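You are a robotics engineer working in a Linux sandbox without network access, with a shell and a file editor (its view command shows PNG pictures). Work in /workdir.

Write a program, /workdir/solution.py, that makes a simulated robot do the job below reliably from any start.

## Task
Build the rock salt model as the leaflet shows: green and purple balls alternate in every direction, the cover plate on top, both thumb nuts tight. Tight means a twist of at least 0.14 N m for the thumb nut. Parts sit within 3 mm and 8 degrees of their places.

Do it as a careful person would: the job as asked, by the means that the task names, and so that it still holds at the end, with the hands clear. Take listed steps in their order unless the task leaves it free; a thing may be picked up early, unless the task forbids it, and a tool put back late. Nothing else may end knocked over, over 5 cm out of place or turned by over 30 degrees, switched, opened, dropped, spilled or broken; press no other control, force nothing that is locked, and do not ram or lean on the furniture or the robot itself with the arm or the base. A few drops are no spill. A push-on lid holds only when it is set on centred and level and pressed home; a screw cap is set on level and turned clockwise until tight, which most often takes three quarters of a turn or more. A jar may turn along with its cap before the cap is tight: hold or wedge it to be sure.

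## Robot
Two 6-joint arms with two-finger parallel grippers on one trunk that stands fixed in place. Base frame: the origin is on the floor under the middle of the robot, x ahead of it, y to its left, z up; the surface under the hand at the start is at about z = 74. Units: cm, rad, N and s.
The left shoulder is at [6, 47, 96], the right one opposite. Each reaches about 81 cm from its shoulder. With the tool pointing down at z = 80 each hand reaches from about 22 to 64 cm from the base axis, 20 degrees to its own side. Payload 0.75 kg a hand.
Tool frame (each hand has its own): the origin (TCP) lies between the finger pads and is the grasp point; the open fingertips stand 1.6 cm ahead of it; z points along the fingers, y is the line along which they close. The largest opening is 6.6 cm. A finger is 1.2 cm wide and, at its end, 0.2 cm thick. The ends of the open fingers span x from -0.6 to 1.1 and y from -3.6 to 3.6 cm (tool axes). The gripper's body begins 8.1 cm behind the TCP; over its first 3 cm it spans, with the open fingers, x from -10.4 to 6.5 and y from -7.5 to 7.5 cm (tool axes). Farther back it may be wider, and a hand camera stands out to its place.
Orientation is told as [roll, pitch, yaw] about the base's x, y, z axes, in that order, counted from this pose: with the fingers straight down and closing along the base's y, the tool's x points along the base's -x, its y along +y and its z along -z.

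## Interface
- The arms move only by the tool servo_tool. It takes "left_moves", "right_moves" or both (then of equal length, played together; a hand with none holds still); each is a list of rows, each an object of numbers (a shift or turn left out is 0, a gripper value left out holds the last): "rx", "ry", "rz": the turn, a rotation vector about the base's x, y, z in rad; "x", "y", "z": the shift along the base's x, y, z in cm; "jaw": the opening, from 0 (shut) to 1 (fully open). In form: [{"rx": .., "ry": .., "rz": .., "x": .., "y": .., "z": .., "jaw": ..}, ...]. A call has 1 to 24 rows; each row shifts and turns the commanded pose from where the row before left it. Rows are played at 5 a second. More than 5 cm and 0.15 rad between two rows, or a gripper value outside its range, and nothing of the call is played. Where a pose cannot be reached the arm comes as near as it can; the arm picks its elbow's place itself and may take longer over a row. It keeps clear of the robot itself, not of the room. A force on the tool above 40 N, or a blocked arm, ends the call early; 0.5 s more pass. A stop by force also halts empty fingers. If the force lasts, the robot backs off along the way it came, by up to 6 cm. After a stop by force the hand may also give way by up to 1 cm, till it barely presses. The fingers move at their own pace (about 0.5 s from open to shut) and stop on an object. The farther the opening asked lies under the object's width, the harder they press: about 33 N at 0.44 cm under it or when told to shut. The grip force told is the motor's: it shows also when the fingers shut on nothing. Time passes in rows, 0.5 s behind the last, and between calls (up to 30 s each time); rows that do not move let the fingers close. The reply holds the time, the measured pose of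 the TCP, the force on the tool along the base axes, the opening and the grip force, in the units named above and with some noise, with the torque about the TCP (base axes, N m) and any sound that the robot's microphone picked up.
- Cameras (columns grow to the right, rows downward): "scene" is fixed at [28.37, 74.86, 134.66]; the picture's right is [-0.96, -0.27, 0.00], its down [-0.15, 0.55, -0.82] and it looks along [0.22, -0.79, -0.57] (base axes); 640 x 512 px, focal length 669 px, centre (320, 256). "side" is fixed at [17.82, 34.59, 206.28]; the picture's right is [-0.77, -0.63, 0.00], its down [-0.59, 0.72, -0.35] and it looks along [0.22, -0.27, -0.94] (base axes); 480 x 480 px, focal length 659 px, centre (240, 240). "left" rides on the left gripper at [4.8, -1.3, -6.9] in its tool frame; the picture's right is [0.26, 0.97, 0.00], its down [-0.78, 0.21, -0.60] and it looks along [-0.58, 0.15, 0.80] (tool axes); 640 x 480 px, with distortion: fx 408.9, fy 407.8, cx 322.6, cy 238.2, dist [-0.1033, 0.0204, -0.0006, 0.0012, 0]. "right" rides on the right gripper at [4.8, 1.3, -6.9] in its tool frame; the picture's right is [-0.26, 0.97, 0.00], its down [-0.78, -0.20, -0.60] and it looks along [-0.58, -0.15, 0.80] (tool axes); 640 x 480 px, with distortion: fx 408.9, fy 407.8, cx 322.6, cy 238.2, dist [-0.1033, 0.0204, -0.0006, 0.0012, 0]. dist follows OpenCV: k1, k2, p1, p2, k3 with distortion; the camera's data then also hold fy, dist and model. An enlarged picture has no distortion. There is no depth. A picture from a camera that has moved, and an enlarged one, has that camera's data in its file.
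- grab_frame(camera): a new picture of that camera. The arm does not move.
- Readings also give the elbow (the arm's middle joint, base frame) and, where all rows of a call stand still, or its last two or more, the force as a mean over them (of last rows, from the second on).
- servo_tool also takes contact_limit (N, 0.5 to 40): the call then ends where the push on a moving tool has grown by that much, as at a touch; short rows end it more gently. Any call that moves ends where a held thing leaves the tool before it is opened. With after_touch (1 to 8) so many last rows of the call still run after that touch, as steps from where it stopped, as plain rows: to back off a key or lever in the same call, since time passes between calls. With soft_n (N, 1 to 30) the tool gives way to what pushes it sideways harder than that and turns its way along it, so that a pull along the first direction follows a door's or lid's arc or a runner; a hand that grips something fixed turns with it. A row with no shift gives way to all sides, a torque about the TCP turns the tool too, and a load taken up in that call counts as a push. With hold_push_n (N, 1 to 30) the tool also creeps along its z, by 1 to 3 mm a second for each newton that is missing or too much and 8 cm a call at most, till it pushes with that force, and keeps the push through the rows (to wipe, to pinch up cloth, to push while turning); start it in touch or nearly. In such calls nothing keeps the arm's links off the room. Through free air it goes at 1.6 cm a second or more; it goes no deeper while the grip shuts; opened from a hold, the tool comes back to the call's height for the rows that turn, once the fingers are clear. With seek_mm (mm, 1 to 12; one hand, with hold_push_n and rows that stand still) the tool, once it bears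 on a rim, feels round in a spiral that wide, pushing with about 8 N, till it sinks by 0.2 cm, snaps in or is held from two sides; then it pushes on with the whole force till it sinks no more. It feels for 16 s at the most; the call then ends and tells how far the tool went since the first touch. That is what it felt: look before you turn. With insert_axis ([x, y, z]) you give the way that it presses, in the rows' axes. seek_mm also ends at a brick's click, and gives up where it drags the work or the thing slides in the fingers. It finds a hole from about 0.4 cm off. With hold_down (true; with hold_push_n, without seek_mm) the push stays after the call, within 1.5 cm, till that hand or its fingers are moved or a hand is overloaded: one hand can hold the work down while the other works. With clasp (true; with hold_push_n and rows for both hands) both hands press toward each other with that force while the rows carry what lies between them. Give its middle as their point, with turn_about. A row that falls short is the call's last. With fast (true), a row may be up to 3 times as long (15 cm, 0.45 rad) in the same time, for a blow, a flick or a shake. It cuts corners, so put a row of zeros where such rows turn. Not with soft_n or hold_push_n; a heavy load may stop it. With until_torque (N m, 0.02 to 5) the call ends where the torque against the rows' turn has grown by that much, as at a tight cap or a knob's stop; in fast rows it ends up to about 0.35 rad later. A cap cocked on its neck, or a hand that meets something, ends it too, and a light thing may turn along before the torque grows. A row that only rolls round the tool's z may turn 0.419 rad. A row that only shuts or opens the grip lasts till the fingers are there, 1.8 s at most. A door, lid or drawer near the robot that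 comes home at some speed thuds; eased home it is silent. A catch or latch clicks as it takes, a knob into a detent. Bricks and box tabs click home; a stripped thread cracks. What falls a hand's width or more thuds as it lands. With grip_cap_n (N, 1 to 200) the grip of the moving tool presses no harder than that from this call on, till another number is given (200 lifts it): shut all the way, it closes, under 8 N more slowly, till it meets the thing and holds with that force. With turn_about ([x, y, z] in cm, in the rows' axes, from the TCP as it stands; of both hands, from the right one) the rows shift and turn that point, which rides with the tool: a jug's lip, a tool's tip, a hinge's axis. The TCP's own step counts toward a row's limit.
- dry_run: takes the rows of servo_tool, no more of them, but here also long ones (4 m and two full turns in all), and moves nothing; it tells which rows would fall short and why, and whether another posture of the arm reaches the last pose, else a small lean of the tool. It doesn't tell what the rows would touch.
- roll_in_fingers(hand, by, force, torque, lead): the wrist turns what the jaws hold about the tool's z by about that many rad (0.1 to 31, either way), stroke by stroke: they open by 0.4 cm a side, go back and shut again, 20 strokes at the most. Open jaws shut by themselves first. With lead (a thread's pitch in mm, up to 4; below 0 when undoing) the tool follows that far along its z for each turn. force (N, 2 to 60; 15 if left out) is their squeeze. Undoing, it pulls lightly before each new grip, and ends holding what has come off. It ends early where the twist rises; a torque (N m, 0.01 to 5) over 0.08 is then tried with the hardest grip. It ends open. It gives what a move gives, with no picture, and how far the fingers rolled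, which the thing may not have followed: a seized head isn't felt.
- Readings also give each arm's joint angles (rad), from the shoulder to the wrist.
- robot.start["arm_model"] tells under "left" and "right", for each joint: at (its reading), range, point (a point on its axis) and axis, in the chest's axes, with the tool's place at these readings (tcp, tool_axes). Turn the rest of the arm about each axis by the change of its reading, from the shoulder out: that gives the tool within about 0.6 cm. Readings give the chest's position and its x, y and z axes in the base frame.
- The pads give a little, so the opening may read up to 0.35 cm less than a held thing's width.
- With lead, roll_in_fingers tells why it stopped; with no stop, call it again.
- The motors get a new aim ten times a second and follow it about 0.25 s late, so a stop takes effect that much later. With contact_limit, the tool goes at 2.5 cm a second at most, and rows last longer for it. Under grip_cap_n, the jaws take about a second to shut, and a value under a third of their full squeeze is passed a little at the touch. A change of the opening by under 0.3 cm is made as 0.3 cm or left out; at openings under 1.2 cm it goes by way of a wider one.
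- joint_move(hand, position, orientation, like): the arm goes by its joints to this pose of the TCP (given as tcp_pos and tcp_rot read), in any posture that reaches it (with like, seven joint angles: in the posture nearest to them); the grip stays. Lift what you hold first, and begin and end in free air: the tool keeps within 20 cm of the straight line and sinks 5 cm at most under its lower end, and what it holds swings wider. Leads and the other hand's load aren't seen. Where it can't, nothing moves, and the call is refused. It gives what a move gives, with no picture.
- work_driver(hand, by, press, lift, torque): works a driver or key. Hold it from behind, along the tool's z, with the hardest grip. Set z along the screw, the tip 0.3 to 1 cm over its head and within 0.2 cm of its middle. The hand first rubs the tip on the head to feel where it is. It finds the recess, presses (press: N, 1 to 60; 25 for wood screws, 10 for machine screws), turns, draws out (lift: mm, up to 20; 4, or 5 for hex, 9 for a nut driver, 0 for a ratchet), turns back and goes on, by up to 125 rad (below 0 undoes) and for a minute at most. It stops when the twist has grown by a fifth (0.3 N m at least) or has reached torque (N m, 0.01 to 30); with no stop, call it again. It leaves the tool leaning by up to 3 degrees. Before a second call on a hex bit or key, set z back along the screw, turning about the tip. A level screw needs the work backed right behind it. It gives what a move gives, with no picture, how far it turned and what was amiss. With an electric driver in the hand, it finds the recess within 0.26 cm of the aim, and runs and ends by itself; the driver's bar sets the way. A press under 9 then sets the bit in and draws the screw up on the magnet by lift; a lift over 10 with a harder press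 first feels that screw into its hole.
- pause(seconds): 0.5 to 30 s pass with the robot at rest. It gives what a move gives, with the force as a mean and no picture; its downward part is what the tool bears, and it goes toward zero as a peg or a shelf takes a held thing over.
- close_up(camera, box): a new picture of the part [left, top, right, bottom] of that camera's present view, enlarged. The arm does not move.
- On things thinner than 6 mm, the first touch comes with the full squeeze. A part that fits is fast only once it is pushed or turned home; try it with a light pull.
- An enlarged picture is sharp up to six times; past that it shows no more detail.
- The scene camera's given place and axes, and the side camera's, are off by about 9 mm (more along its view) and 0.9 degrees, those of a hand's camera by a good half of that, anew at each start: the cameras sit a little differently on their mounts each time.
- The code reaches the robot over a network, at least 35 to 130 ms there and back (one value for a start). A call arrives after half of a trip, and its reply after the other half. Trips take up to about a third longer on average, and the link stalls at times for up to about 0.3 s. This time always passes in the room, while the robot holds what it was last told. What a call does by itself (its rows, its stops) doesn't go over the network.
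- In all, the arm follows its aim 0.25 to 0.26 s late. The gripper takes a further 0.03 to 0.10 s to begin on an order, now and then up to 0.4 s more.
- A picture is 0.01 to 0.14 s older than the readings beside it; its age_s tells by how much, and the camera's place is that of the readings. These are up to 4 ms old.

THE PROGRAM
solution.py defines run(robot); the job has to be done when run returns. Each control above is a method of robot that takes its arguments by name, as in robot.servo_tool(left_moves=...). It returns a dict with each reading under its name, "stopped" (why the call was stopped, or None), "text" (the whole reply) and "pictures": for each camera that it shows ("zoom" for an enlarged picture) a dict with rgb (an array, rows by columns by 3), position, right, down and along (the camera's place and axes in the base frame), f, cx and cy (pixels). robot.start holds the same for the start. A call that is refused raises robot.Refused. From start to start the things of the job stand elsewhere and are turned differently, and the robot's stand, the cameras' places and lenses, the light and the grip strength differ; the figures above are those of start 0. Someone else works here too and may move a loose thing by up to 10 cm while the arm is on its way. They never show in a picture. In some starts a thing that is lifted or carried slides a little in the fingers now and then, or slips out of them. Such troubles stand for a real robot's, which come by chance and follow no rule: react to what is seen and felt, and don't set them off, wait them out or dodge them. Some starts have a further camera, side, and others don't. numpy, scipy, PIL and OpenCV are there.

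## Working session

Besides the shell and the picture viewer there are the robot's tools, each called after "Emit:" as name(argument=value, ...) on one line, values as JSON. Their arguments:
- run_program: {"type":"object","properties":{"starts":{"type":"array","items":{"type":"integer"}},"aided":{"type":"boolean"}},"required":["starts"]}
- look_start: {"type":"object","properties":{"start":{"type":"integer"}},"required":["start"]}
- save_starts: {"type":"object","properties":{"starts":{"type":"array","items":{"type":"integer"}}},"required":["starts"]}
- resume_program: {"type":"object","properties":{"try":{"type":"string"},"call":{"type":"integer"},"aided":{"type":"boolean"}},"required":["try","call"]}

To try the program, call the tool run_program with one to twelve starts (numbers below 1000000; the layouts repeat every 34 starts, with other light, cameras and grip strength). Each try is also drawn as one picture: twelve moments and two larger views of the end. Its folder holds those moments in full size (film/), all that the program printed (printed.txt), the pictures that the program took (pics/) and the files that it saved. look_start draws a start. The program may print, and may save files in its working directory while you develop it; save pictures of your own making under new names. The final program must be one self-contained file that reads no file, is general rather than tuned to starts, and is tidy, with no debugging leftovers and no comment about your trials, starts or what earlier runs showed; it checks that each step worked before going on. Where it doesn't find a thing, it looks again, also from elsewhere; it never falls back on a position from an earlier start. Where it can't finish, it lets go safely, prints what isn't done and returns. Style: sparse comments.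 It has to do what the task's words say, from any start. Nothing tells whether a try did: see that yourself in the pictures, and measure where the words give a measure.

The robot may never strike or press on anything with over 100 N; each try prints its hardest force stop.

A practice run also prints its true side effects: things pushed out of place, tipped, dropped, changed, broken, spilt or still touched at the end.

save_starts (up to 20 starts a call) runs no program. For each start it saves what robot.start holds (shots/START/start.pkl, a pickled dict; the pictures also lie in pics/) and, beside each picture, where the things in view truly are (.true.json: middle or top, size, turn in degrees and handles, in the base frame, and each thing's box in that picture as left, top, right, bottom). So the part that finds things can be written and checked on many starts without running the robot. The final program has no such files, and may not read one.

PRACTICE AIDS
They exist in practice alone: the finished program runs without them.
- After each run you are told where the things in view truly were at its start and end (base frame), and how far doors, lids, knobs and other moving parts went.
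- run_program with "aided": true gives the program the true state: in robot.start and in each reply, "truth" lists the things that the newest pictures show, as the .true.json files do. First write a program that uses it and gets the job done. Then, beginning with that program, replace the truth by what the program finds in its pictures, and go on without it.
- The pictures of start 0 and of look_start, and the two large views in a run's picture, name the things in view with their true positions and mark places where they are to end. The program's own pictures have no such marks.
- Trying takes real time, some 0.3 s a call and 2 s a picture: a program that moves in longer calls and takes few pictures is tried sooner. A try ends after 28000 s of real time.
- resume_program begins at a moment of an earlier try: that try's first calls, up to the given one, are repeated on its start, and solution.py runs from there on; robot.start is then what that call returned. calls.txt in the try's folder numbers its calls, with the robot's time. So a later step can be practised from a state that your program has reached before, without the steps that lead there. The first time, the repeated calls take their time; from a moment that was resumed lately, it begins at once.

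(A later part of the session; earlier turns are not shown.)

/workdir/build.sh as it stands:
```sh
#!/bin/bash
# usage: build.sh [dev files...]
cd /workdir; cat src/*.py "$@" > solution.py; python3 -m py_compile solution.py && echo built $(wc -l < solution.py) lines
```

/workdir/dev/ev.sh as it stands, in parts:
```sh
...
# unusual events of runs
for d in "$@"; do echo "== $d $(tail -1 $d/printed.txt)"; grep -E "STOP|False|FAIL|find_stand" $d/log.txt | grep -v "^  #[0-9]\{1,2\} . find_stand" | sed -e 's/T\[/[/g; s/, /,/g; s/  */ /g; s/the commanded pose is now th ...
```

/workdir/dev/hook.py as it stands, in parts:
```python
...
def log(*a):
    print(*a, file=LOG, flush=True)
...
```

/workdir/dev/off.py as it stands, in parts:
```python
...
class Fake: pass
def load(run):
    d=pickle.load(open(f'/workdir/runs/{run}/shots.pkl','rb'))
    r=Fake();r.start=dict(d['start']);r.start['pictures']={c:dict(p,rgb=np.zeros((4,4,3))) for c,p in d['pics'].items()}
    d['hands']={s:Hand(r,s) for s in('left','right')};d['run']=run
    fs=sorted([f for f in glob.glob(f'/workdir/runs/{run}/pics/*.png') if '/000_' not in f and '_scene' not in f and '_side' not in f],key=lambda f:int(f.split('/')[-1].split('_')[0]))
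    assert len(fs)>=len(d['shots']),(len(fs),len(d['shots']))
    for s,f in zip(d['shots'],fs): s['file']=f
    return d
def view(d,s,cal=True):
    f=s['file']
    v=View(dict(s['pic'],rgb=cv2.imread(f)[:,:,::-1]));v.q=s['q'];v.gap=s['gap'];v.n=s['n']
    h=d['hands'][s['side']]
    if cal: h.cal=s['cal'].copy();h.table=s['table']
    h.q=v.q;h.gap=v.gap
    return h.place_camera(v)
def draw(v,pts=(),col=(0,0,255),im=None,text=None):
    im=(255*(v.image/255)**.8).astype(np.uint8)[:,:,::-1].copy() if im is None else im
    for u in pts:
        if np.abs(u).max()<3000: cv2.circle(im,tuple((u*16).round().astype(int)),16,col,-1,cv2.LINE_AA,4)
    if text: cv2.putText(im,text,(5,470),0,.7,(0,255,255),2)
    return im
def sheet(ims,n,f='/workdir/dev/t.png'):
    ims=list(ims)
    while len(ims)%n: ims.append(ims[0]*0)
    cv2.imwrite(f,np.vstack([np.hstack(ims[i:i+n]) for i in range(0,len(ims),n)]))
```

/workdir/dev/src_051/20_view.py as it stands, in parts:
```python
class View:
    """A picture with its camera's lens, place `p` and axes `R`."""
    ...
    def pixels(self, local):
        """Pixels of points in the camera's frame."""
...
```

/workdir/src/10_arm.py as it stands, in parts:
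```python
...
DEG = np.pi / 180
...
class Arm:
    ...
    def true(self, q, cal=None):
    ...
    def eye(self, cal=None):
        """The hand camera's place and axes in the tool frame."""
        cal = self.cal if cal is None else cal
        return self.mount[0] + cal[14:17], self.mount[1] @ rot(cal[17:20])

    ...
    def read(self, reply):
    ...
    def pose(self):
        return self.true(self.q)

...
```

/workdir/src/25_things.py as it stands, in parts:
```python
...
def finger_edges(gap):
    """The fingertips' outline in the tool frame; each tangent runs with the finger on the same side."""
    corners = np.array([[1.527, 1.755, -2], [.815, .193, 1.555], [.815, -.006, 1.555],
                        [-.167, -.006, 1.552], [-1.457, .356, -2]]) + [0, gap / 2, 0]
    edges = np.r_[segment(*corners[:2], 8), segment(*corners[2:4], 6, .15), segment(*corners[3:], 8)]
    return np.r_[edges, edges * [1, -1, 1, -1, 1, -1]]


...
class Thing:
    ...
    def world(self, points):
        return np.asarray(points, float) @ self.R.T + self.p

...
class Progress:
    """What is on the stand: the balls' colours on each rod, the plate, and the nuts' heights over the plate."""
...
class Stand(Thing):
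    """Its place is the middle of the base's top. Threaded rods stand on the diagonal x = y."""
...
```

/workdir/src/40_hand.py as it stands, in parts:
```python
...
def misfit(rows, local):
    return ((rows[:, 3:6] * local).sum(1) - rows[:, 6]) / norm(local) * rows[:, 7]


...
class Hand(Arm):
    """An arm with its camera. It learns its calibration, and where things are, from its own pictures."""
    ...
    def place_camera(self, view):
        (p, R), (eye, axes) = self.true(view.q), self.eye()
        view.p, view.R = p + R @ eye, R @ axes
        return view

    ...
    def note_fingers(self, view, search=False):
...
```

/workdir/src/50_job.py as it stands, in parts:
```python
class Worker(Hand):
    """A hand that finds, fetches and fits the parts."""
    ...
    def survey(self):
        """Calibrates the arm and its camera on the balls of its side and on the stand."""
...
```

```bash
cd /workdir; cp -r src dev/src_054; cp solution.py dev/solution_054.py; ls runs/054_start437 runs/054_start437/pics | head -80; cat dev/off.py; cat dev/q11.py
```

```text
runs/054_start437:
calls.txt
film
film.png
pics
printed.txt
solution.py

runs/054_start437/pics:
000_left.json
000_left.png
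000_right.json
000_right.png
000_scene.json
000_scene.png
000_side.json
000_side.png
001_left.json
001_left.png
003_left.json
003_left.png
005_left.json
005_left.png
008_left.json
008_left.png
010_left.json
010_left.png
013_left.json
013_left.png
017_left.json
017_left.png
020_left.json
020_left.png
022_left.json
022_left.png
024_left.json
024_left.png
027_left.json
027_left.png
029_left.json
029_left.png
031_left.json
031_left.png
034_left.json
034_left.png
036_right.json
036_right.png
039_right.json
039_right.png
041_right.json
041_right.png
044_right.json
044_right.png
046_right.json
046_right.png
048_right.json
048_right.png
051_right.json
051_right.png
053_right.json
053_right.png
056_right.json
056_right.png
058_right.json
058_right.png
060_right.json
060_right.png
063_right.json
063_right.png
065_right.json
065_right.png
068_right.json
068_right.png
069_right.json
069_right.png
071_right.json
071_right.png
074_right.json
074_right.png
076_right.json
import sys,glob,pickle,json,time,numpy as np,cv2
sys.path.insert(0,'/workdir')
exec(''.join(open(f).read() for f in sorted(glob.glob('/workdir/src/*.py'))))
np.set_printoptions(precision=2, suppress=True, linewidth=200)
class Fake: pass
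def load(run):
    d=pickle.load(open(f'/workdir/runs/{run}/shots.pkl','rb'))
    r=Fake();r.start=dict(d['start']);r.start['pictures']={c:dict(p,rgb=np.zeros((4,4,3))) for c,p in d['pics'].items()}
    d['hands']={s:Hand(r,s) for s in('left','right')};d['run']=run
    fs=sorted([f for f in glob.glob(f'/workdir/runs/{run}/pics/*.png') if '/000_' not in f and '_scene' not in f and '_side' not in f],key=lambda f:int(f.split('/')[-1].split('_')[0]))
    assert len(fs)>=len(d['shots']),(len(fs),len(d['shots']))
    for s,f in zip(d['shots'],fs): s['file']=f
    return d
def view(d,s,cal=True):
    f=s['file']
    v=View(dict(s['pic'],rgb=cv2.imread(f)[:,:,::-1]));v.q=s['q'];v.gap=s['gap'];v.n=s['n']
    h=d['hands'][s['side']]
    if cal: h.cal=s['cal'].copy();h.table=s['table']
    h.q=v.q;h.gap=v.gap
    return h.place_camera(v)
def draw(v,pts=(),col=(0,0,255),im=None,text=None):
    im=(255*(v.image/255)**.8).astype(np.uint8)[:,:,::-1].copy() if im is None else im
    for u in pts:
        if np.abs(u).max()<3000: cv2.circle(im,tuple((u*16).round().astype(int)),16,col,-1,cv2.LINE_AA,4)
    if text: cv2.putText(im,text,(5,470),0,.7,(0,255,255),2)
    return im
def sheet(ims,n,f='/workdir/dev/t.png'):
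    ims=list(ims)
    while len(ims)%n: ims.append(ims[0]*0)
    cv2.imwrite(f,np.vstack([np.hstack(ims[i:i+n]) for i in range(0,len(ims),n)]))
exec(open('/workdir/dev/off.py').read())
ims=[]
d=load('052_start416')
for s in d['shots']:
    if 482<s['n']<501:
        v=view(d,s); h=d['hands']['right']; ims.append(cv2.resize(draw(v,text=str(s['n'])),None,fx=.5,fy=.5))
        print(s['n'],[(v.p+v.R@c,round(q,2)) for c,q in see_balls(v,'green') if norm(c)<45],h.table)
sheet(ims,3)
```

```bash
cd /workdir; grep -n -E "DROP|STOP|roll_over|set_down|pick|spot_bore|spot_nut|DONE|CHECK" runs/053_start419/log.txt | sed -e 's/T\[/[/g; s/, /,/g; s/  */ /g; s/the commanded pose is now the measured one//' | cut -c1-170 | tail -90
```

```text
325: #755 r spot_nut (array([59.22, 1.76,74.6 ]),180,-90) [59.4,0.7,74.7] y119 t180
326:#755 r roll_over nut
328: #758 STOP stopped in row 5 (right hand): the force on the tool passed its limit at 40 N (the readings are from after the stop); 
329: #760 STOP stopped in row 6 (right hand): the force on the tool passed its limit at 40 N (the readings are from after the stop); 
330: #763 STOP stopped in row 6 (right hand): the force on the tool passed its limit at 40 N (the readings are from after the stop); 
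332: #769 r pick False (42,45) gap 3.59
334: #774 r spot_nut (array([58.78, 1.18,74.48]),180,-89) [58.9,0.0,74.7] y117 t180
335:#774 r roll_over nut
338: #788 r pick False (52,45) gap 3.54
340: #795 r spot_nut (array([58.76, 1.06,74.6 ]),180,-90) [58.9,0.0,74.7] y117 t180
341:#795 r roll_over nut
343: #798 STOP stopped in row 2 (right hand): the force on the tool passed its limit at 40 N (the readings are from after the stop); 
344: #802 STOP stopped in row 3 (right hand): the force on the tool passed its limit at 40 N (the readings are from after the stop); 
345: #806 STOP stopped in row 6 (right hand): the force on the tool passed its limit at 40 N (the readings are from after the stop); 
347: #809 r pick False (22,45) gap 3.59
349: #816 r spot_nut (array([59.95, 1.41,74.54]),180,-89) [60.0,0.3,74.7] y93 t180
350:#816 r roll_over nut
353: #828 r pick False (41,45) gap 3.59
354:#829 CHECK l add_nut ((1,1),)
356: #840 l spot_nut (array([61.39, 1.33,74.74]),0,13) [60.0,0.3,74.7] y93 t180
358: #841 STOP stopped in row 21 (left hand): the force on the tool passed its limit at 42 N (the readings are from after the stop); 
360: #842 l pick False (-50,45) gap 3.73
362: #855 l spot_nut (array([61.82, 1.69,74.45]),180,-90) [60.0,0.3,74.7] y93 t180
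363:#855 l roll_over nut
364: #856 STOP stopped in row 20 (left hand): the force on the tool passed its limit at 41 N (the readings are from after the stop); 
366: #857 l pick False (-49,45) gap 3.73
368: #870 l spot_nut (array([61.85, 1.7 ,74.48]),180,-90) [60.0,0.3,74.7] y93 t180
369:#870 l roll_over nut
370: #871 STOP stopped in row 20 (left hand): the force on the tool passed its limit at 42 N (the readings are from after the stop); 
372: #872 l pick False (-49,45) gap 3.73
374: #883 l spot_nut (array([61.79, 1.73,74.5 ]),180,-90) [60.0,0.3,74.7] y93 t180
375:#883 l roll_over nut
376: #884 STOP stopped in row 20 (left hand): the force on the tool passed its limit at 45 N (the readings are from after the stop); 
378: #885 l pick False (-49,45) gap 3.73
380: #894 l spot_nut (array([61.79, 1.71,74.52]),180,-90) [60.0,0.3,74.7] y93 t180
381:#894 l roll_over nut
382: #895 STOP stopped in row 20 (left hand): the force on the tool passed its limit at 41 N (the readings are from after the stop); 
384: #896 l pick False (-49,45) gap 3.73
386: #909 l spot_nut (array([61.78, 1.69,74.52]),180,-90) [60.0,0.3,74.7] y93 t180
387:#909 l roll_over nut
388: #910 STOP stopped in row 20 (left hand): the force on the tool passed its limit at 41 N (the readings are from after the stop); 
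390: #911 l pick False (-49,45) gap 3.73
392: #922 l spot_nut (array([61.8 , 1.73,74.49]),180,-90) [60.0,0.3,74.7] y93 t180
393:#922 l roll_over nut
394: #923 STOP stopped in row 20 (left hand): the force on the tool passed its limit at 49 N (the readings are from after the stop); 
396: #924 l pick False (-49,45) gap 3.73
398: #933 l spot_nut (array([62.01, 1.71,74.28]),180,-89) [60.0,0.3,74.7] y93 t180
399:#933 l roll_over nut
400: #934 STOP stopped in row 20 (left hand): the force on the tool passed its limit at 64 N (the readings are from after the stop); 
402: #935 l pick False (-48,45) gap 3.73
404: #948 l spot_nut (array([61.82, 1.71,74.47]),180,-89) [60.0,0.3,74.7] y93 t180
405:#948 l roll_over nut
406: #949 STOP stopped in row 20 (left hand): the force on the tool passed its limit at 41 N (the readings are from after the stop); 
408: #950 l pick False (-49,45) gap 3.73
410: #961 l spot_nut (array([61.88, 1.7 ,74.41]),180,-89) [60.0,0.3,74.7] y93 t180
411:#961 l roll_over nut
412: #962 STOP stopped in row 20 (left hand): the force on the tool passed its limit at 40 N (the readings are from after the stop); 
414: #963 l pick False (-49,45) gap 3.73
415:#964 CHECK r add_nut ((1,1),)
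417: #971 r spot_nut (array([59.93, 1.41,74.58]),180,-90) [60.0,0.3,74.7] y93 t180
418:#971 r roll_over nut
421: #981 r pick False (41,45) gap 3.59
423: #990 r spot_nut (array([59.97, 1.37,74.58]),180,-89) [60.0,0.3,74.7] y93 t180
424:#990 r roll_over nut
427: #999 r pick False (41,45) gap 3.59
429: #1006 r spot_nut (array([59.75, 1.06,74.97]),180,-90) [60.0,0.3,74.7] y93 t180
430:#1006 r roll_over nut
433: #1020 r pick False (71,45) gap 3.59
435: #1027 r spot_nut (array([59.93, 1.41,74.55]),180,-89) [60.0,0.3,74.7] y93 t180
436:#1027 r roll_over nut
439: #1041 r pick False (41,45) gap 3.59
441: #1050 r spot_nut (array([59.96, 1.38,74.6 ]),180,-89) [60.0,0.3,74.7] y93 t180
442:#1050 r roll_over nut
445: #1064 r pick False (41,45) gap 3.59
447: #1071 r spot_nut (array([59.94, 1.37,74.63]),180,-89) [60.0,0.3,74.7] y93 t180
448:#1071 r roll_over nut
451: #1085 r pick False (71,45) gap 3.59
453: #1092 r spot_nut (array([59.94, 1.39,74.55]),180,-89) [60.0,0.3,74.7] y93 t180
454:#1092 r roll_over nut
456: #1095 STOP stopped in row 4 (right hand): the force on the tool passed its limit at 40 N (the readings are from after the stop); 
458: #1106 r pick False (11,45) gap 3.29
460: #1115 r spot_nut (array([60.12, 1.32,74.64]),180,-90) [60.3,0.3,74.7] y89 t180
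461:#1115 r roll_over nut
464: #1122 r pick False (41,45) gap 3.59
466: #1129 r spot_nut (array([59.98, 1.09,74.95]),180,-90) [60.3,0.3,74.7] y89 t180
467:#1129 r roll_over nut
470: #1143 r pick False (71,45) gap 3.59
472: #1150 r spot_nut (array([59.86, 1.24,74.93]),180,-90) [60.3,0.3,74.7] y89 t180
473:#1150 r roll_over nut
476: #1164 r pick False (11,45) gap 3.59
```

```bash
cd /workdir; cat > dev/e34.py <<'EOF'

def build(hands, progress):
    pass
_adjust = Hand.adjust
def adjust(s):
    r = _adjust(s); log('  #%d adjust %.2f n %d table %.2f cal %s' % (s.robot.n, r, len(s.seen), s.table, s.cal[:9] / DEG), 'q %.2f' % getattr(s, 'share', 0)); return r
Hand.adjust = adjust
EOF
./build.sh dev/hook.py dev/full.py dev/e34.py
```

```text
built 1733 lines
```

Emit:
run_program(starts=[437], aided=true)

```text
start 437: the program ran to its end; ended at 195 s after 132 calls; force stops 0; side effects: none; picture: runs/055_start437/film.png
truly, at the start (base frame, cm): sodium ball middle [45.0, -20.3, 76.3], turned -67.0 degrees; sodium ball middle [41.7, -28.3, 76.3], turned -67.0 degrees; chloride ball middle [47.4, -25.8, 77.2], turned -67.0 degrees; chloride ball middle [42.6, -14.8, 77.2], turned -67.0 degrees; sodium ball middle [36.9, -17.3, 76.3], turned -67.0 degrees; sodium ball middle [47.2, 19.0, 76.3], turned -64.0 degrees; chloride ball middle [39.3, -22.8, 77.2], turned -67.0 degrees; chloride ball middle [44.5, 24.3, 77.2], turned -64.0 degrees; sodium ball middle [41.6, 16.2, 76.3], turned -64.0 degrees; sodium ball middle [39.0, 21.6, 76.3], turned -64.0 degrees; chloride ball middle [41.9, 29.7, 77.2], turned -64.0 degrees; chloride ball middle [36.3, 27.0, 77.2], turned -64.0 degrees; cover plate middle [61.5, -24.5, 76.0], turned -109.0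 degrees; thumb nut middle [63.6, -18.5, 75.5], turned 71.0 degrees; thumb nut middle [59.4, -30.6, 75.5], turned 71.0 degrees; wash bottle middle [47.5, -40.0, 78.2], turned -99.0 degrees
truly, at the end (base frame, cm): sodium ball middle [45.0, -20.3, 76.3], turned -67.0 degrees; sodium ball middle [41.7, -28.3, 76.3], turned -67.0 degrees; chloride ball middle [47.4, -25.8, 77.2], turned -67.0 degrees; chloride ball middle [42.6, -14.8, 77.2], turned -67.0 degrees; sodium ball middle [36.9, -17.3, 76.3], turned -67.0 degrees; sodium ball middle [47.2, 19.0, 76.3], turned -64.0 degrees; chloride ball middle [39.3, -22.8, 77.2], turned -67.0 degrees; chloride ball middle [44.5, 24.3, 77.2], turned -64.0 degrees; sodium ball middle [41.6, 16.2, 76.3], turned -64.0 degrees; sodium ball middle [39.0, 21.6, 76.3], turned -64.0 degrees; chloride ball middle [41.9, 29.7, 77.2], turned -64.0 degrees; chloride ball middle [36.3, 27.0, 77.2], turned -64.0 degrees; cover plate middle [61.5, -24.5, 76.0], turned -109.0 degrees; thumb nut middle [63.6, -18.5, 75.5], turned 71.0 degrees; thumb nut middle [59.4, -30.6, 75.5], turned 71.0 degrees; peg board middle [41.7, 23.0, 75.1], turned -64.0 degrees
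Not done: 12 balls not on their rods, 1 cover plate not on top, 2 thumb nuts not tight. Reason: the right hand can't make sense of its pictures.
```

```bash
cd /workdir; cut -c1-200 runs/055_start437/log.txt; cat > dev/q20.py <<'EOF'
exec(open('/workdir/dev/off.py').read())
ims=[]
d=load('055_start437')
for s in d['shots']:
    if 35<s['n']<70:
        v=view(d,s); ims.append(cv2.resize(draw(v,text=str(s['n'])),None,fx=.55,fy=.55))
sheet(ims,4)
EOF
python3 dev/q20.py
```

```text
  #1 adjust 0.16 n 1 table 74.00 cal [0. 0. 0. 0. 0. 0. 0. 0. 0.] q 0.00
  #3 adjust 0.11 n 8 table 73.97 cal [-0.01 -0.28 -0.22  0.14 -0.31  0.03 -0.03 -0.01 -0.  ] q 0.00
  #5 adjust 0.13 n 15 table 73.97 cal [-0.07  0.29 -0.45  0.98 -1.6  -0.76 -0.03 -0.02  0.  ] q 0.00
  #7 adjust 0.13 n 21 table 73.99 cal [-0.06  0.03 -0.23  1.22 -1.08 -2.8  -0.02  0.15  0.04] q 0.00
  #9 adjust 0.12 n 27 table 74.03 cal [-0.01 -0.04 -0.11  1.25 -1.12 -2.73 -0.28  0.26  0.06] q 0.00
  #11 adjust 0.14 n 32 table 74.12 cal [-0.   -0.7   0.47  1.21 -1.28 -3.   -0.07  0.3  -0.22] q 0.00
  #14 adjust 0.14 n 39 table 74.03 cal [-0.   -0.33  0.44  1.17 -1.28 -2.8  -0.25  0.22 -0.26] q 0.00
#14 l scan 
  #18 l find_stand [51.56  0.54 75.76 -0.02]
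  #20 adjust 0.18 n 40 table 73.94 cal [-0.   -0.21  0.42  1.17 -1.29 -2.72 -0.23  0.2  -0.23] q 0.82
  #22 adjust 0.20 n 41 table 73.86 cal [-0.   -0.02  0.37  1.17 -1.33 -2.66 -0.29  0.21 -0.2 ] q 0.89
  #24 adjust 0.22 n 42 table 73.88 cal [-0.   -0.18  0.44  1.17 -1.31 -2.63 -0.2   0.17 -0.21] q 0.80
  #26 adjust 0.25 n 43 table 73.80 cal [ 0.01  0.94 -0.22  1.17 -1.08 -2.43 -0.82  0.08 -0.08] q 0.82
  #28 adjust 0.27 n 44 table 73.84 cal [ 0.02  0.68 -0.06  1.16 -1.1  -2.28 -0.66 -0.02  0.02] q 0.88
  #28 l survey (True, 6, array([ 0.02,  0.68, -0.06,  1.16, -1.1 , -2.28, -0.66, -0.02,  0.02]), '73.84', array([51.61,  0.51, 75.56, -0.01]))
  #30 adjust 0.36 n 1 table 74.00 cal [0. 0. 0. 0. 0. 0. 0. 0. 0.] q 0.00
  #32 adjust 0.30 n 7 table 73.87 cal [-0.03 -0.87 -0.63  0.6  -0.07  0.08 -0.08 -0.02 -0.  ] q 0.00
  #34 adjust 0.37 n 13 table 73.63 cal [-0.08  0.32  0.16  2.42 -3.12  2.67 -0.07 -0.07  0.02] q 0.00
  #36 adjust 0.39 n 18 table 74.14 cal [-0.11 -1.02  0.1   2.4  -1.33 -0.72 -0.1   0.06  0.05] q 0.00
  #38 adjust 0.51 n 24 table 74.14 cal [ 0.01 -0.74  0.47  2.3  -0.93  0.87 -0.25 -0.04  0.1 ] q 0.00
  #40 adjust 0.50 n 29 table 74.08 cal [ 0.   -0.62  0.54  2.3  -1.11  0.73 -0.34 -0.01  0.09] q 0.00
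  #42 adjust 0.48 n 35 table 74.07 cal [-0.   -0.06  0.06  2.32 -0.69  1.18 -0.53 -0.18  0.2 ] q 0.00
#42 r scan 
  #46 r find_stand [51.6   2.25 75.6   0.04]
  #48 adjust 0.47 n 36 table 73.76 cal [ 0.01  0.66  0.03  2.28 -0.86  0.84 -1.05 -0.24  0.25] q 0.72
  #50 adjust 0.43 n 37 table 73.28 cal [ 0.03 -1.11  1.33  2.05 -1.9   2.24  0.63  0.11 -0.28] q 0.81
  #52 adjust 0.41 n 38 table 73.10 cal [-0.01 -1.18  1.28  1.99 -2.37  2.13  0.9   0.48 -0.13] q 0.83
  #54 adjust 0.40 n 39 table 73.22 cal [-0.01 -2.16  1.91  2.04 -2.54  2.2   1.33  0.54 -0.23] q 0.85
  #56 adjust 0.54 n 40 table 73.34 cal [ 0.01 -2.26  2.06  1.9  -2.33  2.52  1.6  -0.24  0.14] q 0.83
  #56 r survey (False, 6, array([ 0.01, -2.26,  2.06,  1.9 , -2.33,  2.52,  1.6 , -0.24,  0.14]), '73.34', array([51.57,  1.57, 75.03,  0.03]))
  #57 adjust 0.43 n 1 table 74.00 cal [0. 0. 0. 0. 0. 0. 0. 0. 0.] q 0.83
#57 r scan 
  #69 adjust 0.29 n 7 table 73.89 cal [-0.04 -0.83 -0.56  0.52 -0.11  0.09 -0.09 -0.02 -0.  ] q 0.83
  #71 adjust 0.39 n 13 table 73.57 cal [-0.16  0.09  0.54  2.54 -2.34 -0.19 -0.26 -0.05  0.03] q 0.83
  #73 adjust 0.42 n 18 table 74.08 cal [-0.04 -0.28 -0.84  2.43 -0.68 -0.16 -0.01  0.2   0.07] q 0.83
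  #75 adjust 0.54 n 24 table 74.30 cal [ 0.01 -1.73  0.81  2.31 -1.05  0.71 -0.19  0.62  0.19] q 0.83
  #77 adjust 0.57 n 29 table 74.20 cal [ 0.   -1.41  0.77  2.26 -1.09  1.03 -0.26  0.58  0.21] q 0.83
  #79 adjust 0.50 n 35 table 74.14 cal [ 0.   -0.94  0.31  2.32 -0.98  0.84 -0.33  0.6   0.29] q 0.83
#79 r scan 
  #83 r find_stand [51.48  2.03 75.75  0.05]
  #85 adjust 0.47 n 36 table 73.86 cal [ 0.   -0.07  0.05  2.33 -1.06  0.4  -0.88  0.59  0.32] q 0.75
  #87 adjust 0.40 n 37 table 73.27 cal [ 0.04 -0.95  1.07  2.12 -1.98  2.12  0.47  0.4   0.3 ] q 0.83
  #89 adjust 0.40 n 38 table 73.22 cal [-0.   -1.55  1.46  2.06 -2.39  2.    1.05  0.44  0.61] q 0.84
  #91 adjust 0.40 n 39 table 73.36 cal [-0.   -3.05  2.45  2.09 -2.66  2.08  1.88  0.36  0.44] q 0.89
  #93 adjust 0.50 n 40 table 73.34 cal [ 0.02 -3.09  2.6   2.01 -2.62  2.4   2.1  -0.21  0.66] q 0.85
  #93 r survey (False, 6, array([ 0.02, -3.09,  2.6 ,  2.01, -2.62,  2.4 ,  2.1 , -0.21,  0.66]), '73.34', array([51.44,  1.46, 75.01,  0.03]))
  #94 adjust 0.39 n 1 table 74.00 cal [0. 0. 0. 0. 0. 0. 0. 0. 0.] q 0.85
#94 r scan 
  #106 adjust 0.27 n 7 table 73.89 cal [-0.04 -0.86 -0.58  0.55 -0.13  0.1  -0.09 -0.02 -0.  ] q 0.85
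  #108 adjust 0.35 n 13 table 73.58 cal [-0.14  0.24  0.36  2.34 -2.52  1.17 -0.25 -0.06  0.02] q 0.85
  #110 adjust 0.42 n 18 table 74.01 cal [-0.06  0.37 -1.52  2.44 -0.36  0.28  0.16  0.18  0.06] q 0.85
  #112 adjust 0.55 n 24 table 74.26 cal [ 0.   -1.05 -0.12  2.41 -0.76  0.62 -0.15  0.68  0.14] q 0.85
  #114 adjust 0.53 n 29 table 74.21 cal [ 0.   -0.7  -0.29  2.37 -0.69  0.89 -0.14  0.56  0.17] q 0.85
  #116 adjust 0.51 n 35 table 74.11 cal [ 0.01 -0.49 -0.18  2.32 -0.72  1.17 -0.14  0.44  0.19] q 0.85
#116 r scan 
  #120 r find_stand [51.45  2.04 75.45  0.04]
  #122 adjust 0.45 n 36 table 73.92 cal [ 0.01  0.33 -0.47  2.31 -0.75  0.87 -0.92  0.45  0.21] q 0.73
  #124 adjust 0.40 n 37 table 73.17 cal [ 0.03  0.57  0.05  2.04 -1.34  2.41  0.01 -0.35 -0.2 ] q 0.79
  #126 adjust 0.42 n 38 table 73.16 cal [-0.01 -0.79  0.92  1.95 -2.1   2.19  0.99 -0.04  0.35] q 0.84
  #128 adjust 0.46 n 39 table 73.32 cal [-0.01 -2.8   2.26  2.01 -2.56  2.22  2.04  0.04  0.09] q 0.84
  #130 adjust 0.53 n 40 table 73.38 cal [ 0.01 -2.59  2.21  1.93 -2.4   2.46  1.94 -0.34  0.37] q 0.73
  #130 r survey (False, 6, array([ 0.01, -2.59,  2.21,  1.93, -2.4 ,  2.46,  1.94, -0.34,  0.37]), '73.38', array([51.54,  1.55, 75.05,  0.02]))
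END 132 194.8 66
```

View /workdir/dev/t.png

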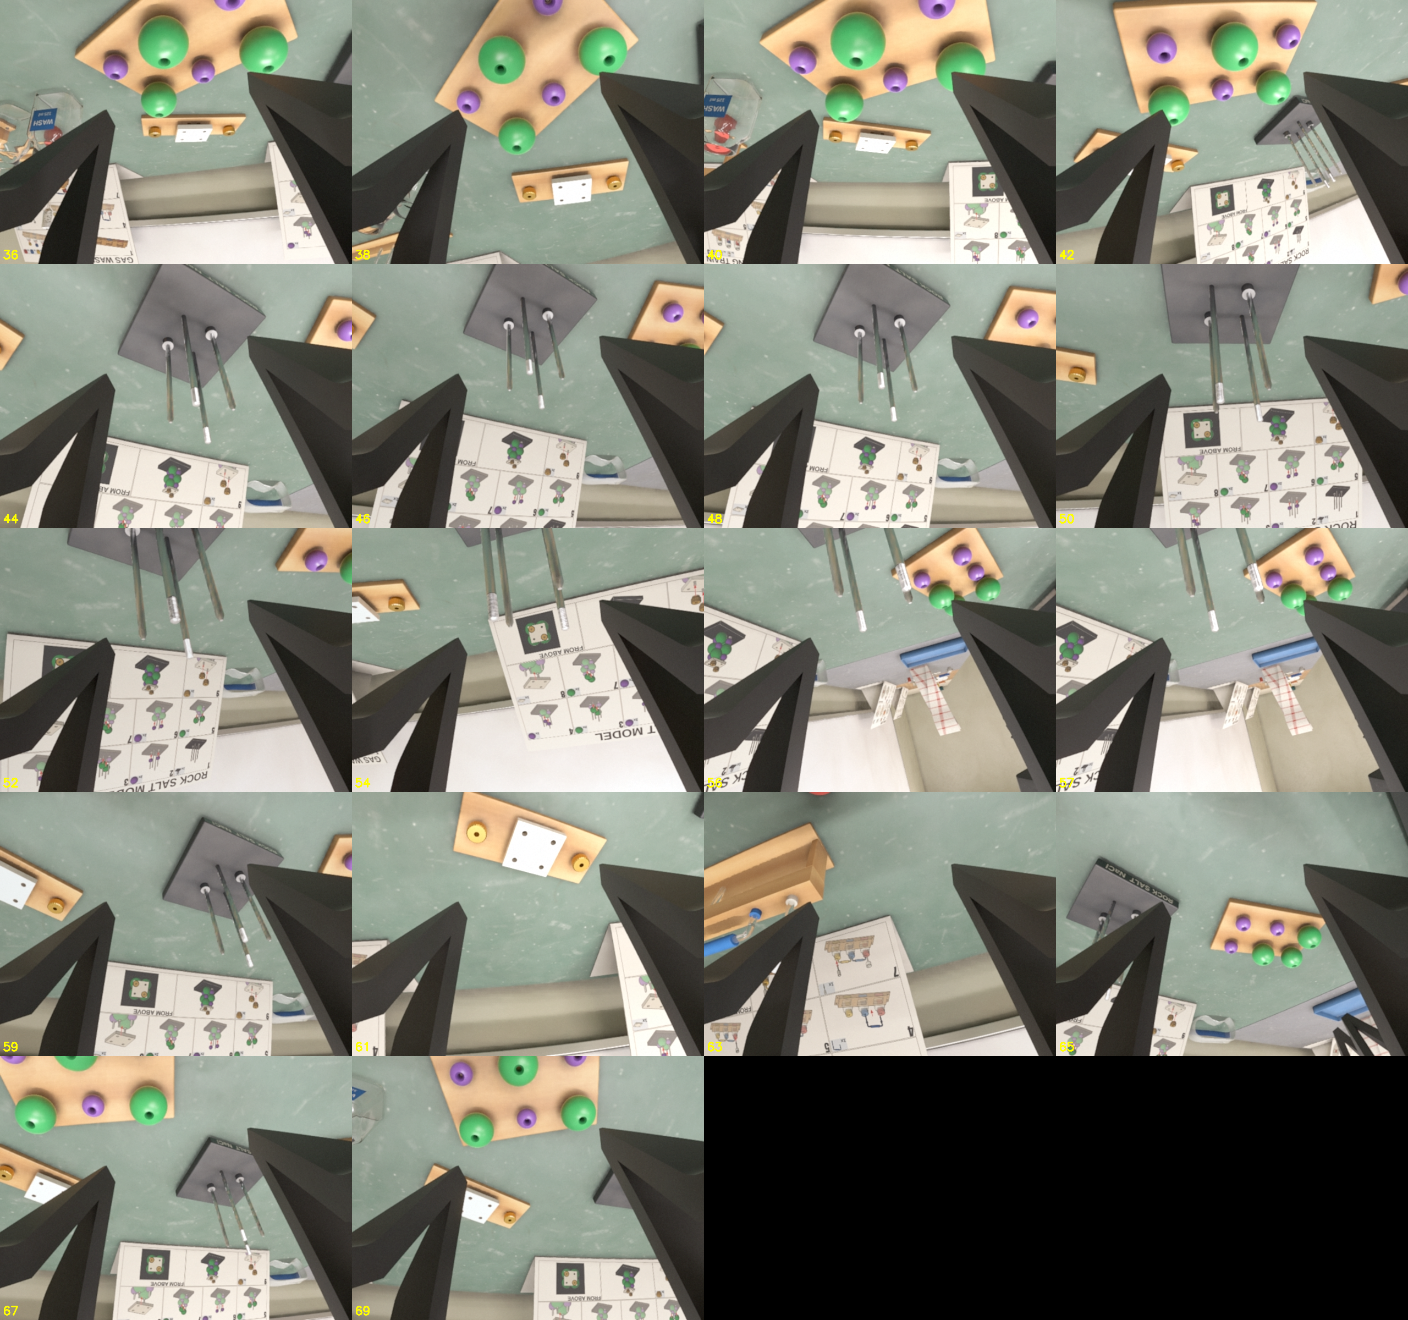

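```bash
cd /workdir; cat > dev/rp.py <<'EOF'
exec(open('/workdir/dev/off.py').read())
def replay(run, side, skip=0):
    d=load(run)
    r=Fake();r.start=dict(d['start']);r.start['pictures']={c:dict(p,rgb=np.zeros((4,4,3))) for c,p in d['pics'].items()}
    w=Worker(r,side,Progress())
    shots=[s for s in d['shots'] if s['side']==side][skip:]
    it=iter(shots); w.views=[]
    def look(box=None):
        s=next(it)
        v=View(dict(s['pic'],rgb=cv2.imread(s['file'])[:,:,::-1]));v.q=w.q=s['q'];v.gap=w.gap=s['gap'];v.n=s['n'];v.truth=s['truth']
        w.views.append(v)
        return w.place_camera(v)
    w.look=look; w.travel=lambda *a,**k:None
    if side=='right':
        st=[pickle.loads(x) for x in d.get('states',{}).values()]
        w.stand=Stand(np.array([51.5,1,75.7]),0,w.progress)
    ok=w.survey()
    return w,ok
def per(w):
    for q,thing,rows in w.seen:
        p,R=w.true(q); eye,axes=w.eye()
        if thing is None: loc=(rows[:,:3]-eye)@axes
        else: loc=((thing.world(rows[:,:3])-p)@R-eye)@axes
        r=misfit(rows,loc)
        n=[v.n for v in w.views if v.q is q][0]
        print(n,type(thing).__name__,len(rows),'med %.2f'%np.median(np.abs(r)), r if len(r)<4 else '')
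EOF
cat > dev/q21.py <<'EOF'
exec(open('/workdir/dev/rp.py').read())
w,ok=replay('055_start437','right');print(ok,w.cal[:9]/DEG,w.cal[9:12],w.cal[12:14]/DEG,w.cal[14:17],w.cal[17:]/DEG);per(w)
print(w.views[0].lens,w.views[0].dist)
w,ok=replay('055_start437','left');print(ok,w.cal[:9]/DEG,w.cal[9:12],w.cal[12:14]/DEG,w.cal[14:17],w.cal[17:]/DEG)
print(w.views[0].lens,w.views[0].dist)
EOF
python3 dev/q21.py
```

```text
False [ 0.01 -2.25  2.05  1.9  -2.33  2.53  1.6  -0.24  0.14] [-0.   -0.    0.24] [-0.2  -0.02] [ 0.13 -0.51 -0.11] [ 0.94  0.89 -0.06]
30 NoneType 34 med 0.51 
32 NoneType 37 med 0.53 
32 Ball 3 med 0.50 [-0.23  3.86 -0.5 ]
32 Ball 3 med 1.01 [-5.29  1.01 -0.36]
32 Ball 3 med 0.26 [-0.15  2.08 -0.26]
32 Ball 3 med 0.43 [ 1.24 -0.1  -0.43]
32 Ball 3 med 1.70 [-1.7   2.53 -0.5 ]
34 NoneType 36 med 0.52 
34 Ball 3 med 0.60 [ 0.6   8.37 -0.27]
34 Ball 3 med 0.80 [0.8  4.47 0.16]
34 Ball 3 med 0.21 [-0.21 -1.16 -0.18]
34 Ball 3 med 4.56 [4.56 9.81 0.16]
34 Ball 3 med 1.71 [ 1.71  3.95 -0.33]
36 NoneType 36 med 0.55 
36 Ball 3 med 0.73 [1.47 0.06 0.73]
36 Ball 3 med 0.96 [ 2.78 -0.74  0.96]
36 Ball 3 med 0.35 [0.93 0.06 0.35]
36 Ball 3 med 0.33 [ 1.4   0.33 -0.01]
38 NoneType 32 med 0.52 
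38 Ball 3 med 1.53 [-10.64  -1.53  -0.49]
38 Ball 3 med 0.03 [-16.5    0.01  -0.03]
38 Ball 3 med 0.49 [-15.2   -0.31  -0.49]
38 Ball 3 med 0.34 [-11.82  -0.09  -0.34]
38 Ball 3 med 2.68 [-10.07  -2.68  -0.43]
40 NoneType 36 med 0.52 
40 Ball 3 med 0.75 [-0.66  4.06  0.75]
40 Ball 3 med 0.92 [0.01 1.44 0.92]
40 Ball 3 med 1.04 [-1.04  3.31  0.4 ]
40 Ball 3 med 0.52 [-0.52  4.67 -0.09]
42 NoneType 37 med 0.52 
42 Ball 3 med 3.62 [-3.62 -6.07  0.12]
42 Ball 3 med 8.48 [-8.48 -9.12  0.18]
42 Ball 3 med 3.79 [-11.    -3.79   0.47]
42 Ball 3 med 4.86 [-4.86 -5.41  0.31]
42 Ball 3 med 1.00 [ -1.   -11.06  -0.15]
48 Stand 179 med 0.51 
50 Stand 174 med 0.29 
52 Stand 129 med 0.56 
54 Stand 97 med 0.64 
56 Stand 85 med 1.40 
[[408.9   0.  322.1]
 [  0.  407.8 237.7]
 [  0.    0.    1. ]] [-0.1   0.02 -0.    0.    0.  ]
True [ 0.02  0.68 -0.05  1.16 -1.1  -2.28 -0.66 -0.02  0.02] [ 0.   -0.    0.06] [ 0.07 -0.01] [-0.48  0.07 -0.34] [ 0.55 -0.05 -0.21]
[[408.9   0.  322.1]
 [  0.  407.8 237.7]
 [  0.    0.    1. ]] [-0.1   0.02 -0.    0.    0.  ]
```

```bash
cd /workdir; cat > dev/q21.py <<'EOF'
exec(open('/workdir/dev/rp.py').read())
w,ok=replay('055_start437','right')
def show(t): print(t,w.cal[:9]/DEG,w.cal[9:12],w.cal[12:14]/DEG,w.cal[14:17],w.cal[17:]/DEG,'%.2f'%w.table,w.stand.pose[:4])
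show('all')
q,_,rows=[s for s in w.seen if s[1] is None][3]
eye,axes=w.eye(); print(np.c_[rows[:,:3],misfit(rows,(rows[:,:3]-eye)@axes)])
allseen=list(w.seen)
w.seen=[s for s in allseen if s[1] is not None]
for i in range(3): r=w.adjust()
show('nofingers %.2f'%r); per(w)
eye,axes=w.eye(); print(misfit(rows,(rows[:,:3]-eye)@axes))
v=w.views[2]
e=finger_edges(v.gap); im=draw(v,v.pixels((e[:,:3]-eye)@axes))
cv2.imwrite('dev/t.png',cv2.resize(im,None,fx=2,fy=2))
print(v.gap,[x.gap for x in w.views])
EOF
python3 dev/q21.py
```

```text
all [ 0.01 -2.25  2.05  1.9  -2.33  2.53  1.6  -0.24  0.14] [-0.   -0.    0.24] [-0.2  -0.02] [ 0.13 -0.51 -0.11] [ 0.94  0.89 -0.06] 73.34 [51.57  1.57 75.02  0.03]
[[ 1.36  4.7  -1.19  0.26]
 [ 1.29  4.53 -0.8   0.18]
 [ 1.21  4.36 -0.42  0.23]
 [ 1.13  4.19 -0.03  0.09]
 [ 1.06  4.02  0.36  0.1 ]
 [ 0.98  3.85  0.74 -0.08]
 [ 0.9   3.68  1.13 -0.2 ]
 [-0.46  3.38  0.74  0.89]
 [-0.6   3.42  0.35  0.74]
 [-0.74  3.46 -0.03  0.55]
 [-0.88  3.49 -0.42  0.4 ]
 [-1.02  3.53 -0.8   0.54]
 [-1.16  3.57 -1.19  0.42]
 [-1.3   3.61 -1.57  0.22]
 [ 1.44 -4.87 -1.57 -1.94]
 [ 1.36 -4.7  -1.19  1.03]
 [ 1.29 -4.53 -0.8   0.78]
 [ 1.21 -4.36 -0.42  0.59]
 [ 1.13 -4.19 -0.03  0.26]
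 [ 1.06 -4.02  0.36  0.12]
 [ 0.98 -3.85  0.74 -0.13]
 [ 0.9  -3.68  1.13 -0.31]
 [ 0.67 -3.29  1.55 -0.21]
 [ 0.53 -3.29  1.55 -0.3 ]
 [ 0.39 -3.29  1.55 -0.55]
 [ 0.26 -3.29  1.55 -0.69]
 [ 0.12 -3.29  1.55 -0.79]
 [-0.02 -3.29  1.55 -0.92]
 [-0.32 -3.34  1.13  1.05]
 [-0.46 -3.38  0.74  0.89]
 [-0.6  -3.42  0.35  0.96]
 [-0.74 -3.46 -0.03  0.8 ]
 [-0.88 -3.49 -0.42  0.88]
 [-1.02 -3.53 -0.8   0.73]
 [-1.16 -3.57 -1.19  0.54]
 [-1.3  -3.61 -1.57  0.55]]
nofingers 0.35 [-0.    0.27 -0.14  2.45 -0.53  1.91 -0.3  -0.06 -0.19] [ 0.   -0.    0.03] [0.02 0.04] [ 0.32  0.05 -0.67] [0.45 0.09 0.13] 73.91 [51.13  1.93 75.62  0.01]
32 Ball 3 med 0.51 [ 0.41  0.51 -0.53]
32 Ball 3 med 0.17 [ 0.02  0.17 -0.53]
32 Ball 3 med 0.33 [ 0.2   0.55 -0.33]
32 Ball 3 med 0.22 [ 0.22  0.19 -0.48]
32 Ball 3 med 0.59 [ 0.53  0.73 -0.59]
34 Ball 3 med 0.29 [-0.53 -0.29 -0.22]
34 Ball 3 med 0.09 [ 0.03 -0.09 -0.16]
34 Ball 3 med 0.39 [-0.42 -0.39 -0.27]
34 Ball 3 med 0.03 [ 0.25 -0.02 -0.03]
34 Ball 3 med 0.39 [-0.03 -0.44 -0.39]
36 Ball 3 med 0.60 [ 0.64 -0.6  -0.05]
36 Ball 3 med 0.48 [ 0.48 -0.71 -0.15]
36 Ball 3 med 0.11 [ 0.14 -0.11 -0.05]
36 Ball 3 med 0.12 [ 0.12 -0.06 -0.27]
38 Ball 3 med 0.53 [-1.18 -0.29 -0.53]
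38 Ball 3 med 0.53 [ 0.53  0.45 -0.63]
38 Ball 3 med 0.65 [-0.17 -1.15 -0.65]
38 Ball 3 med 0.26 [-0.26 -0.15 -0.53]
38 Ball 3 med 0.52 [-0.83 -0.52 -0.46]
40 Ball 3 med 0.09 [-0.14 -0.04 -0.09]
40 Ball 3 med 0.71 [-0.71 -1.34 -0.25]
40 Ball 3 med 0.21 [-0.21  0.71  0.01]
40 Ball 3 med 0.59 [-0.59  1.31 -0.36]
42 Ball 3 med 0.16 [-0.14  0.32 -0.16]
42 Ball 3 med 0.19 [ 0.19  0.42 -0.18]
42 Ball 3 med 0.12 [-0.06  0.34 -0.12]
42 Ball 3 med 0.34 [ 0.34  0.35 -0.07]
42 Ball 3 med 0.25 [-0.19 -0.29 -0.25]
48 Stand 179 med 0.43 
50 Stand 174 med 0.39 
52 Stand 129 med 0.30 
54 Stand 97 med 0.21 
56 Stand 85 med 0.38 
[-4.54 -4.3  -3.94 -3.8  -3.52 -3.45 -3.33 19.22 19.62 19.99 20.39 21.08 21.5  21.81  2.62  5.63  5.39  5.2   4.85  4.7   4.43  4.22 -3.56 -3.56 -3.74 -3.79 -3.81 -3.86 -5.3  -5.62 -5.69 -5.99 -6.05
 -6.33 -6.66 -6.77]
6.6 [6.6, 6.6, 6.6, 6.6, 6.6, 6.6, 6.6, 6.6, 6.6, 6.6, 6.6, 6.6, 6.6, 6.6]
```

View /workdir/dev/t.png

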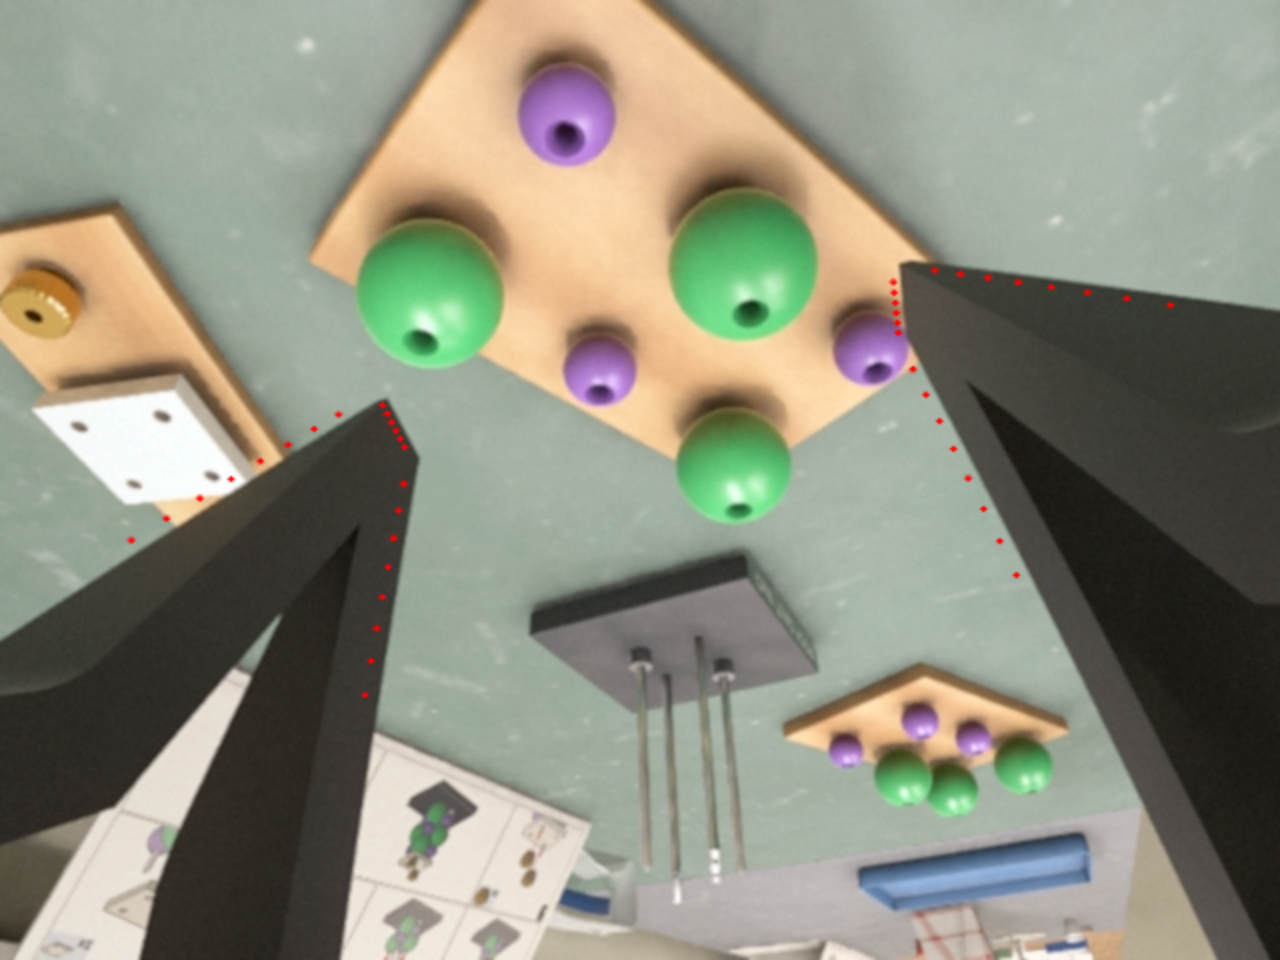

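```bash
cd /workdir; ls shots | wc -l; ls shots | tr '\n' ' '; cat > dev/ftest.py <<'EOF'
exec(open('/workdir/dev/off.py').read())
import os
def starts():
    seen={}
    for f in sorted(glob.glob('/workdir/shots/*/start.pkl')):
        seen[int(f.split('/')[-2])]=lambda f=f: pickle.load(open(f,'rb'))
    for f in sorted(glob.glob('/workdir/runs/*_start*/shots.pkl')):
        run=f.split('/')[-2]; n=int(run.split('start')[1])
        if n in seen: continue
        def get(f=f,run=run):
            d=pickle.load(open(f,'rb')); st=dict(d['start'])
            st['pictures']={c:dict(p,rgb=cv2.imread(f'/workdir/runs/{run}/pics/000_{c}.png')[:,:,::-1]) for c,p in d['pics'].items() if c in('left','right')}
            return st
        seen[n]=get
    return seen
def hand(st,side):
    r=Fake(); r.start=st
    h=Hand(r,side); v=View(st['pictures'][side]); v.q=h.q; v.gap=6.6
    return h,h.place_camera(v)
if __name__=='__main__':
    out=[]
    for n,get in starts().items():
        try: st=get()
        except Exception as e: print(n,'skip',e); continue
        for side in('left','right'):
            h,v=hand(st,side)
            h.note_fingers(v,search=True)
            if not h.seen: print(n,side,'NONE'); continue
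            r=h.adjust(); k=len(h.seen[0][2])
            h.seen=[]; h.note_fingers(v); r2=h.adjust(); k2=len(h.seen[0][2])
            out.append((r2,r,k,k2,n,side,h.cal[14:17],h.cal[17:]/DEG))
    out.sort(key=lambda o:-o[0]); print(len(out))
    for o in out[:12]: print('%.2f %.2f %d %d'%o[:4],*o[4:])
    print(np.percentile([o[0] for o in out],[50,90]),np.percentile([o[3] for o in out],[0,5,50]),np.percentile([o[2] for o in out],[0,5,50]))
    print(np.std([o[6] for o in out],0),np.abs([o[6] for o in out]).max(0),np.std([o[7] for o in out],0))
EOF
time python3 dev/ftest.py
```

```text
34
0 1 10 11 12 13 14 15 16 17 18 19 2 20 21 22 23 24 25 26 27 28 29 3 30 31 32 33 4 5 6 7 8 9 190
0.34 0.35 34 33 437 right [ 0.18 -0.34  0.02] [ 0.03  0.03 -0.09]
0.22 0.17 43 43 21 right [-0.28 -0.28  0.56] [-0.33 -0.05  0.07]
0.22 0.22 40 40 1 right [-0.33 -0.19  0.33] [ 0.1  -0.25 -0.13]
0.21 0.19 42 42 205 right [-0.81 -0.23  0.49] [-0.02 -0.41 -0.37]
0.21 0.15 44 43 423 left [ 0.39  0.19 -1.11] [0.04 0.43 0.39]
0.20 0.23 42 42 317 right [-0.38 -0.44 -0.37] [ 0.14 -0.27  0.38]
0.20 0.16 43 44 323 left [ 0.31  0.06 -0.96] [-0.6   0.06 -0.58]
0.19 0.12 31 44 403 left [-0.62 -0.09  0.51] [ 0.18  0.35 -0.95]
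0.19 0.17 44 43 403 right [-0.37  0.31 -0.3 ] [-0.46  0.37 -0.59]
0.19 0.18 44 44 2 left [-0.12  0.29  0.13] [ 0.19  0.36 -0.26]
0.19 0.16 41 39 12 left [ 0.31 -0.   -0.54] [0.1  0.37 0.26]
0.18 0.17 41 42 417 right [-0.39 -0.01  0.05] [ 0.07 -0.29  0.03]
[0.11 0.17] [33. 41. 43.] [31. 41. 43.]
[0.44 0.34 0.49] [1.4  1.04 1.47] [0.2 0.2 0.3]
real	0m43.365s
user	0m41.422s
sys	0m3.449s
```

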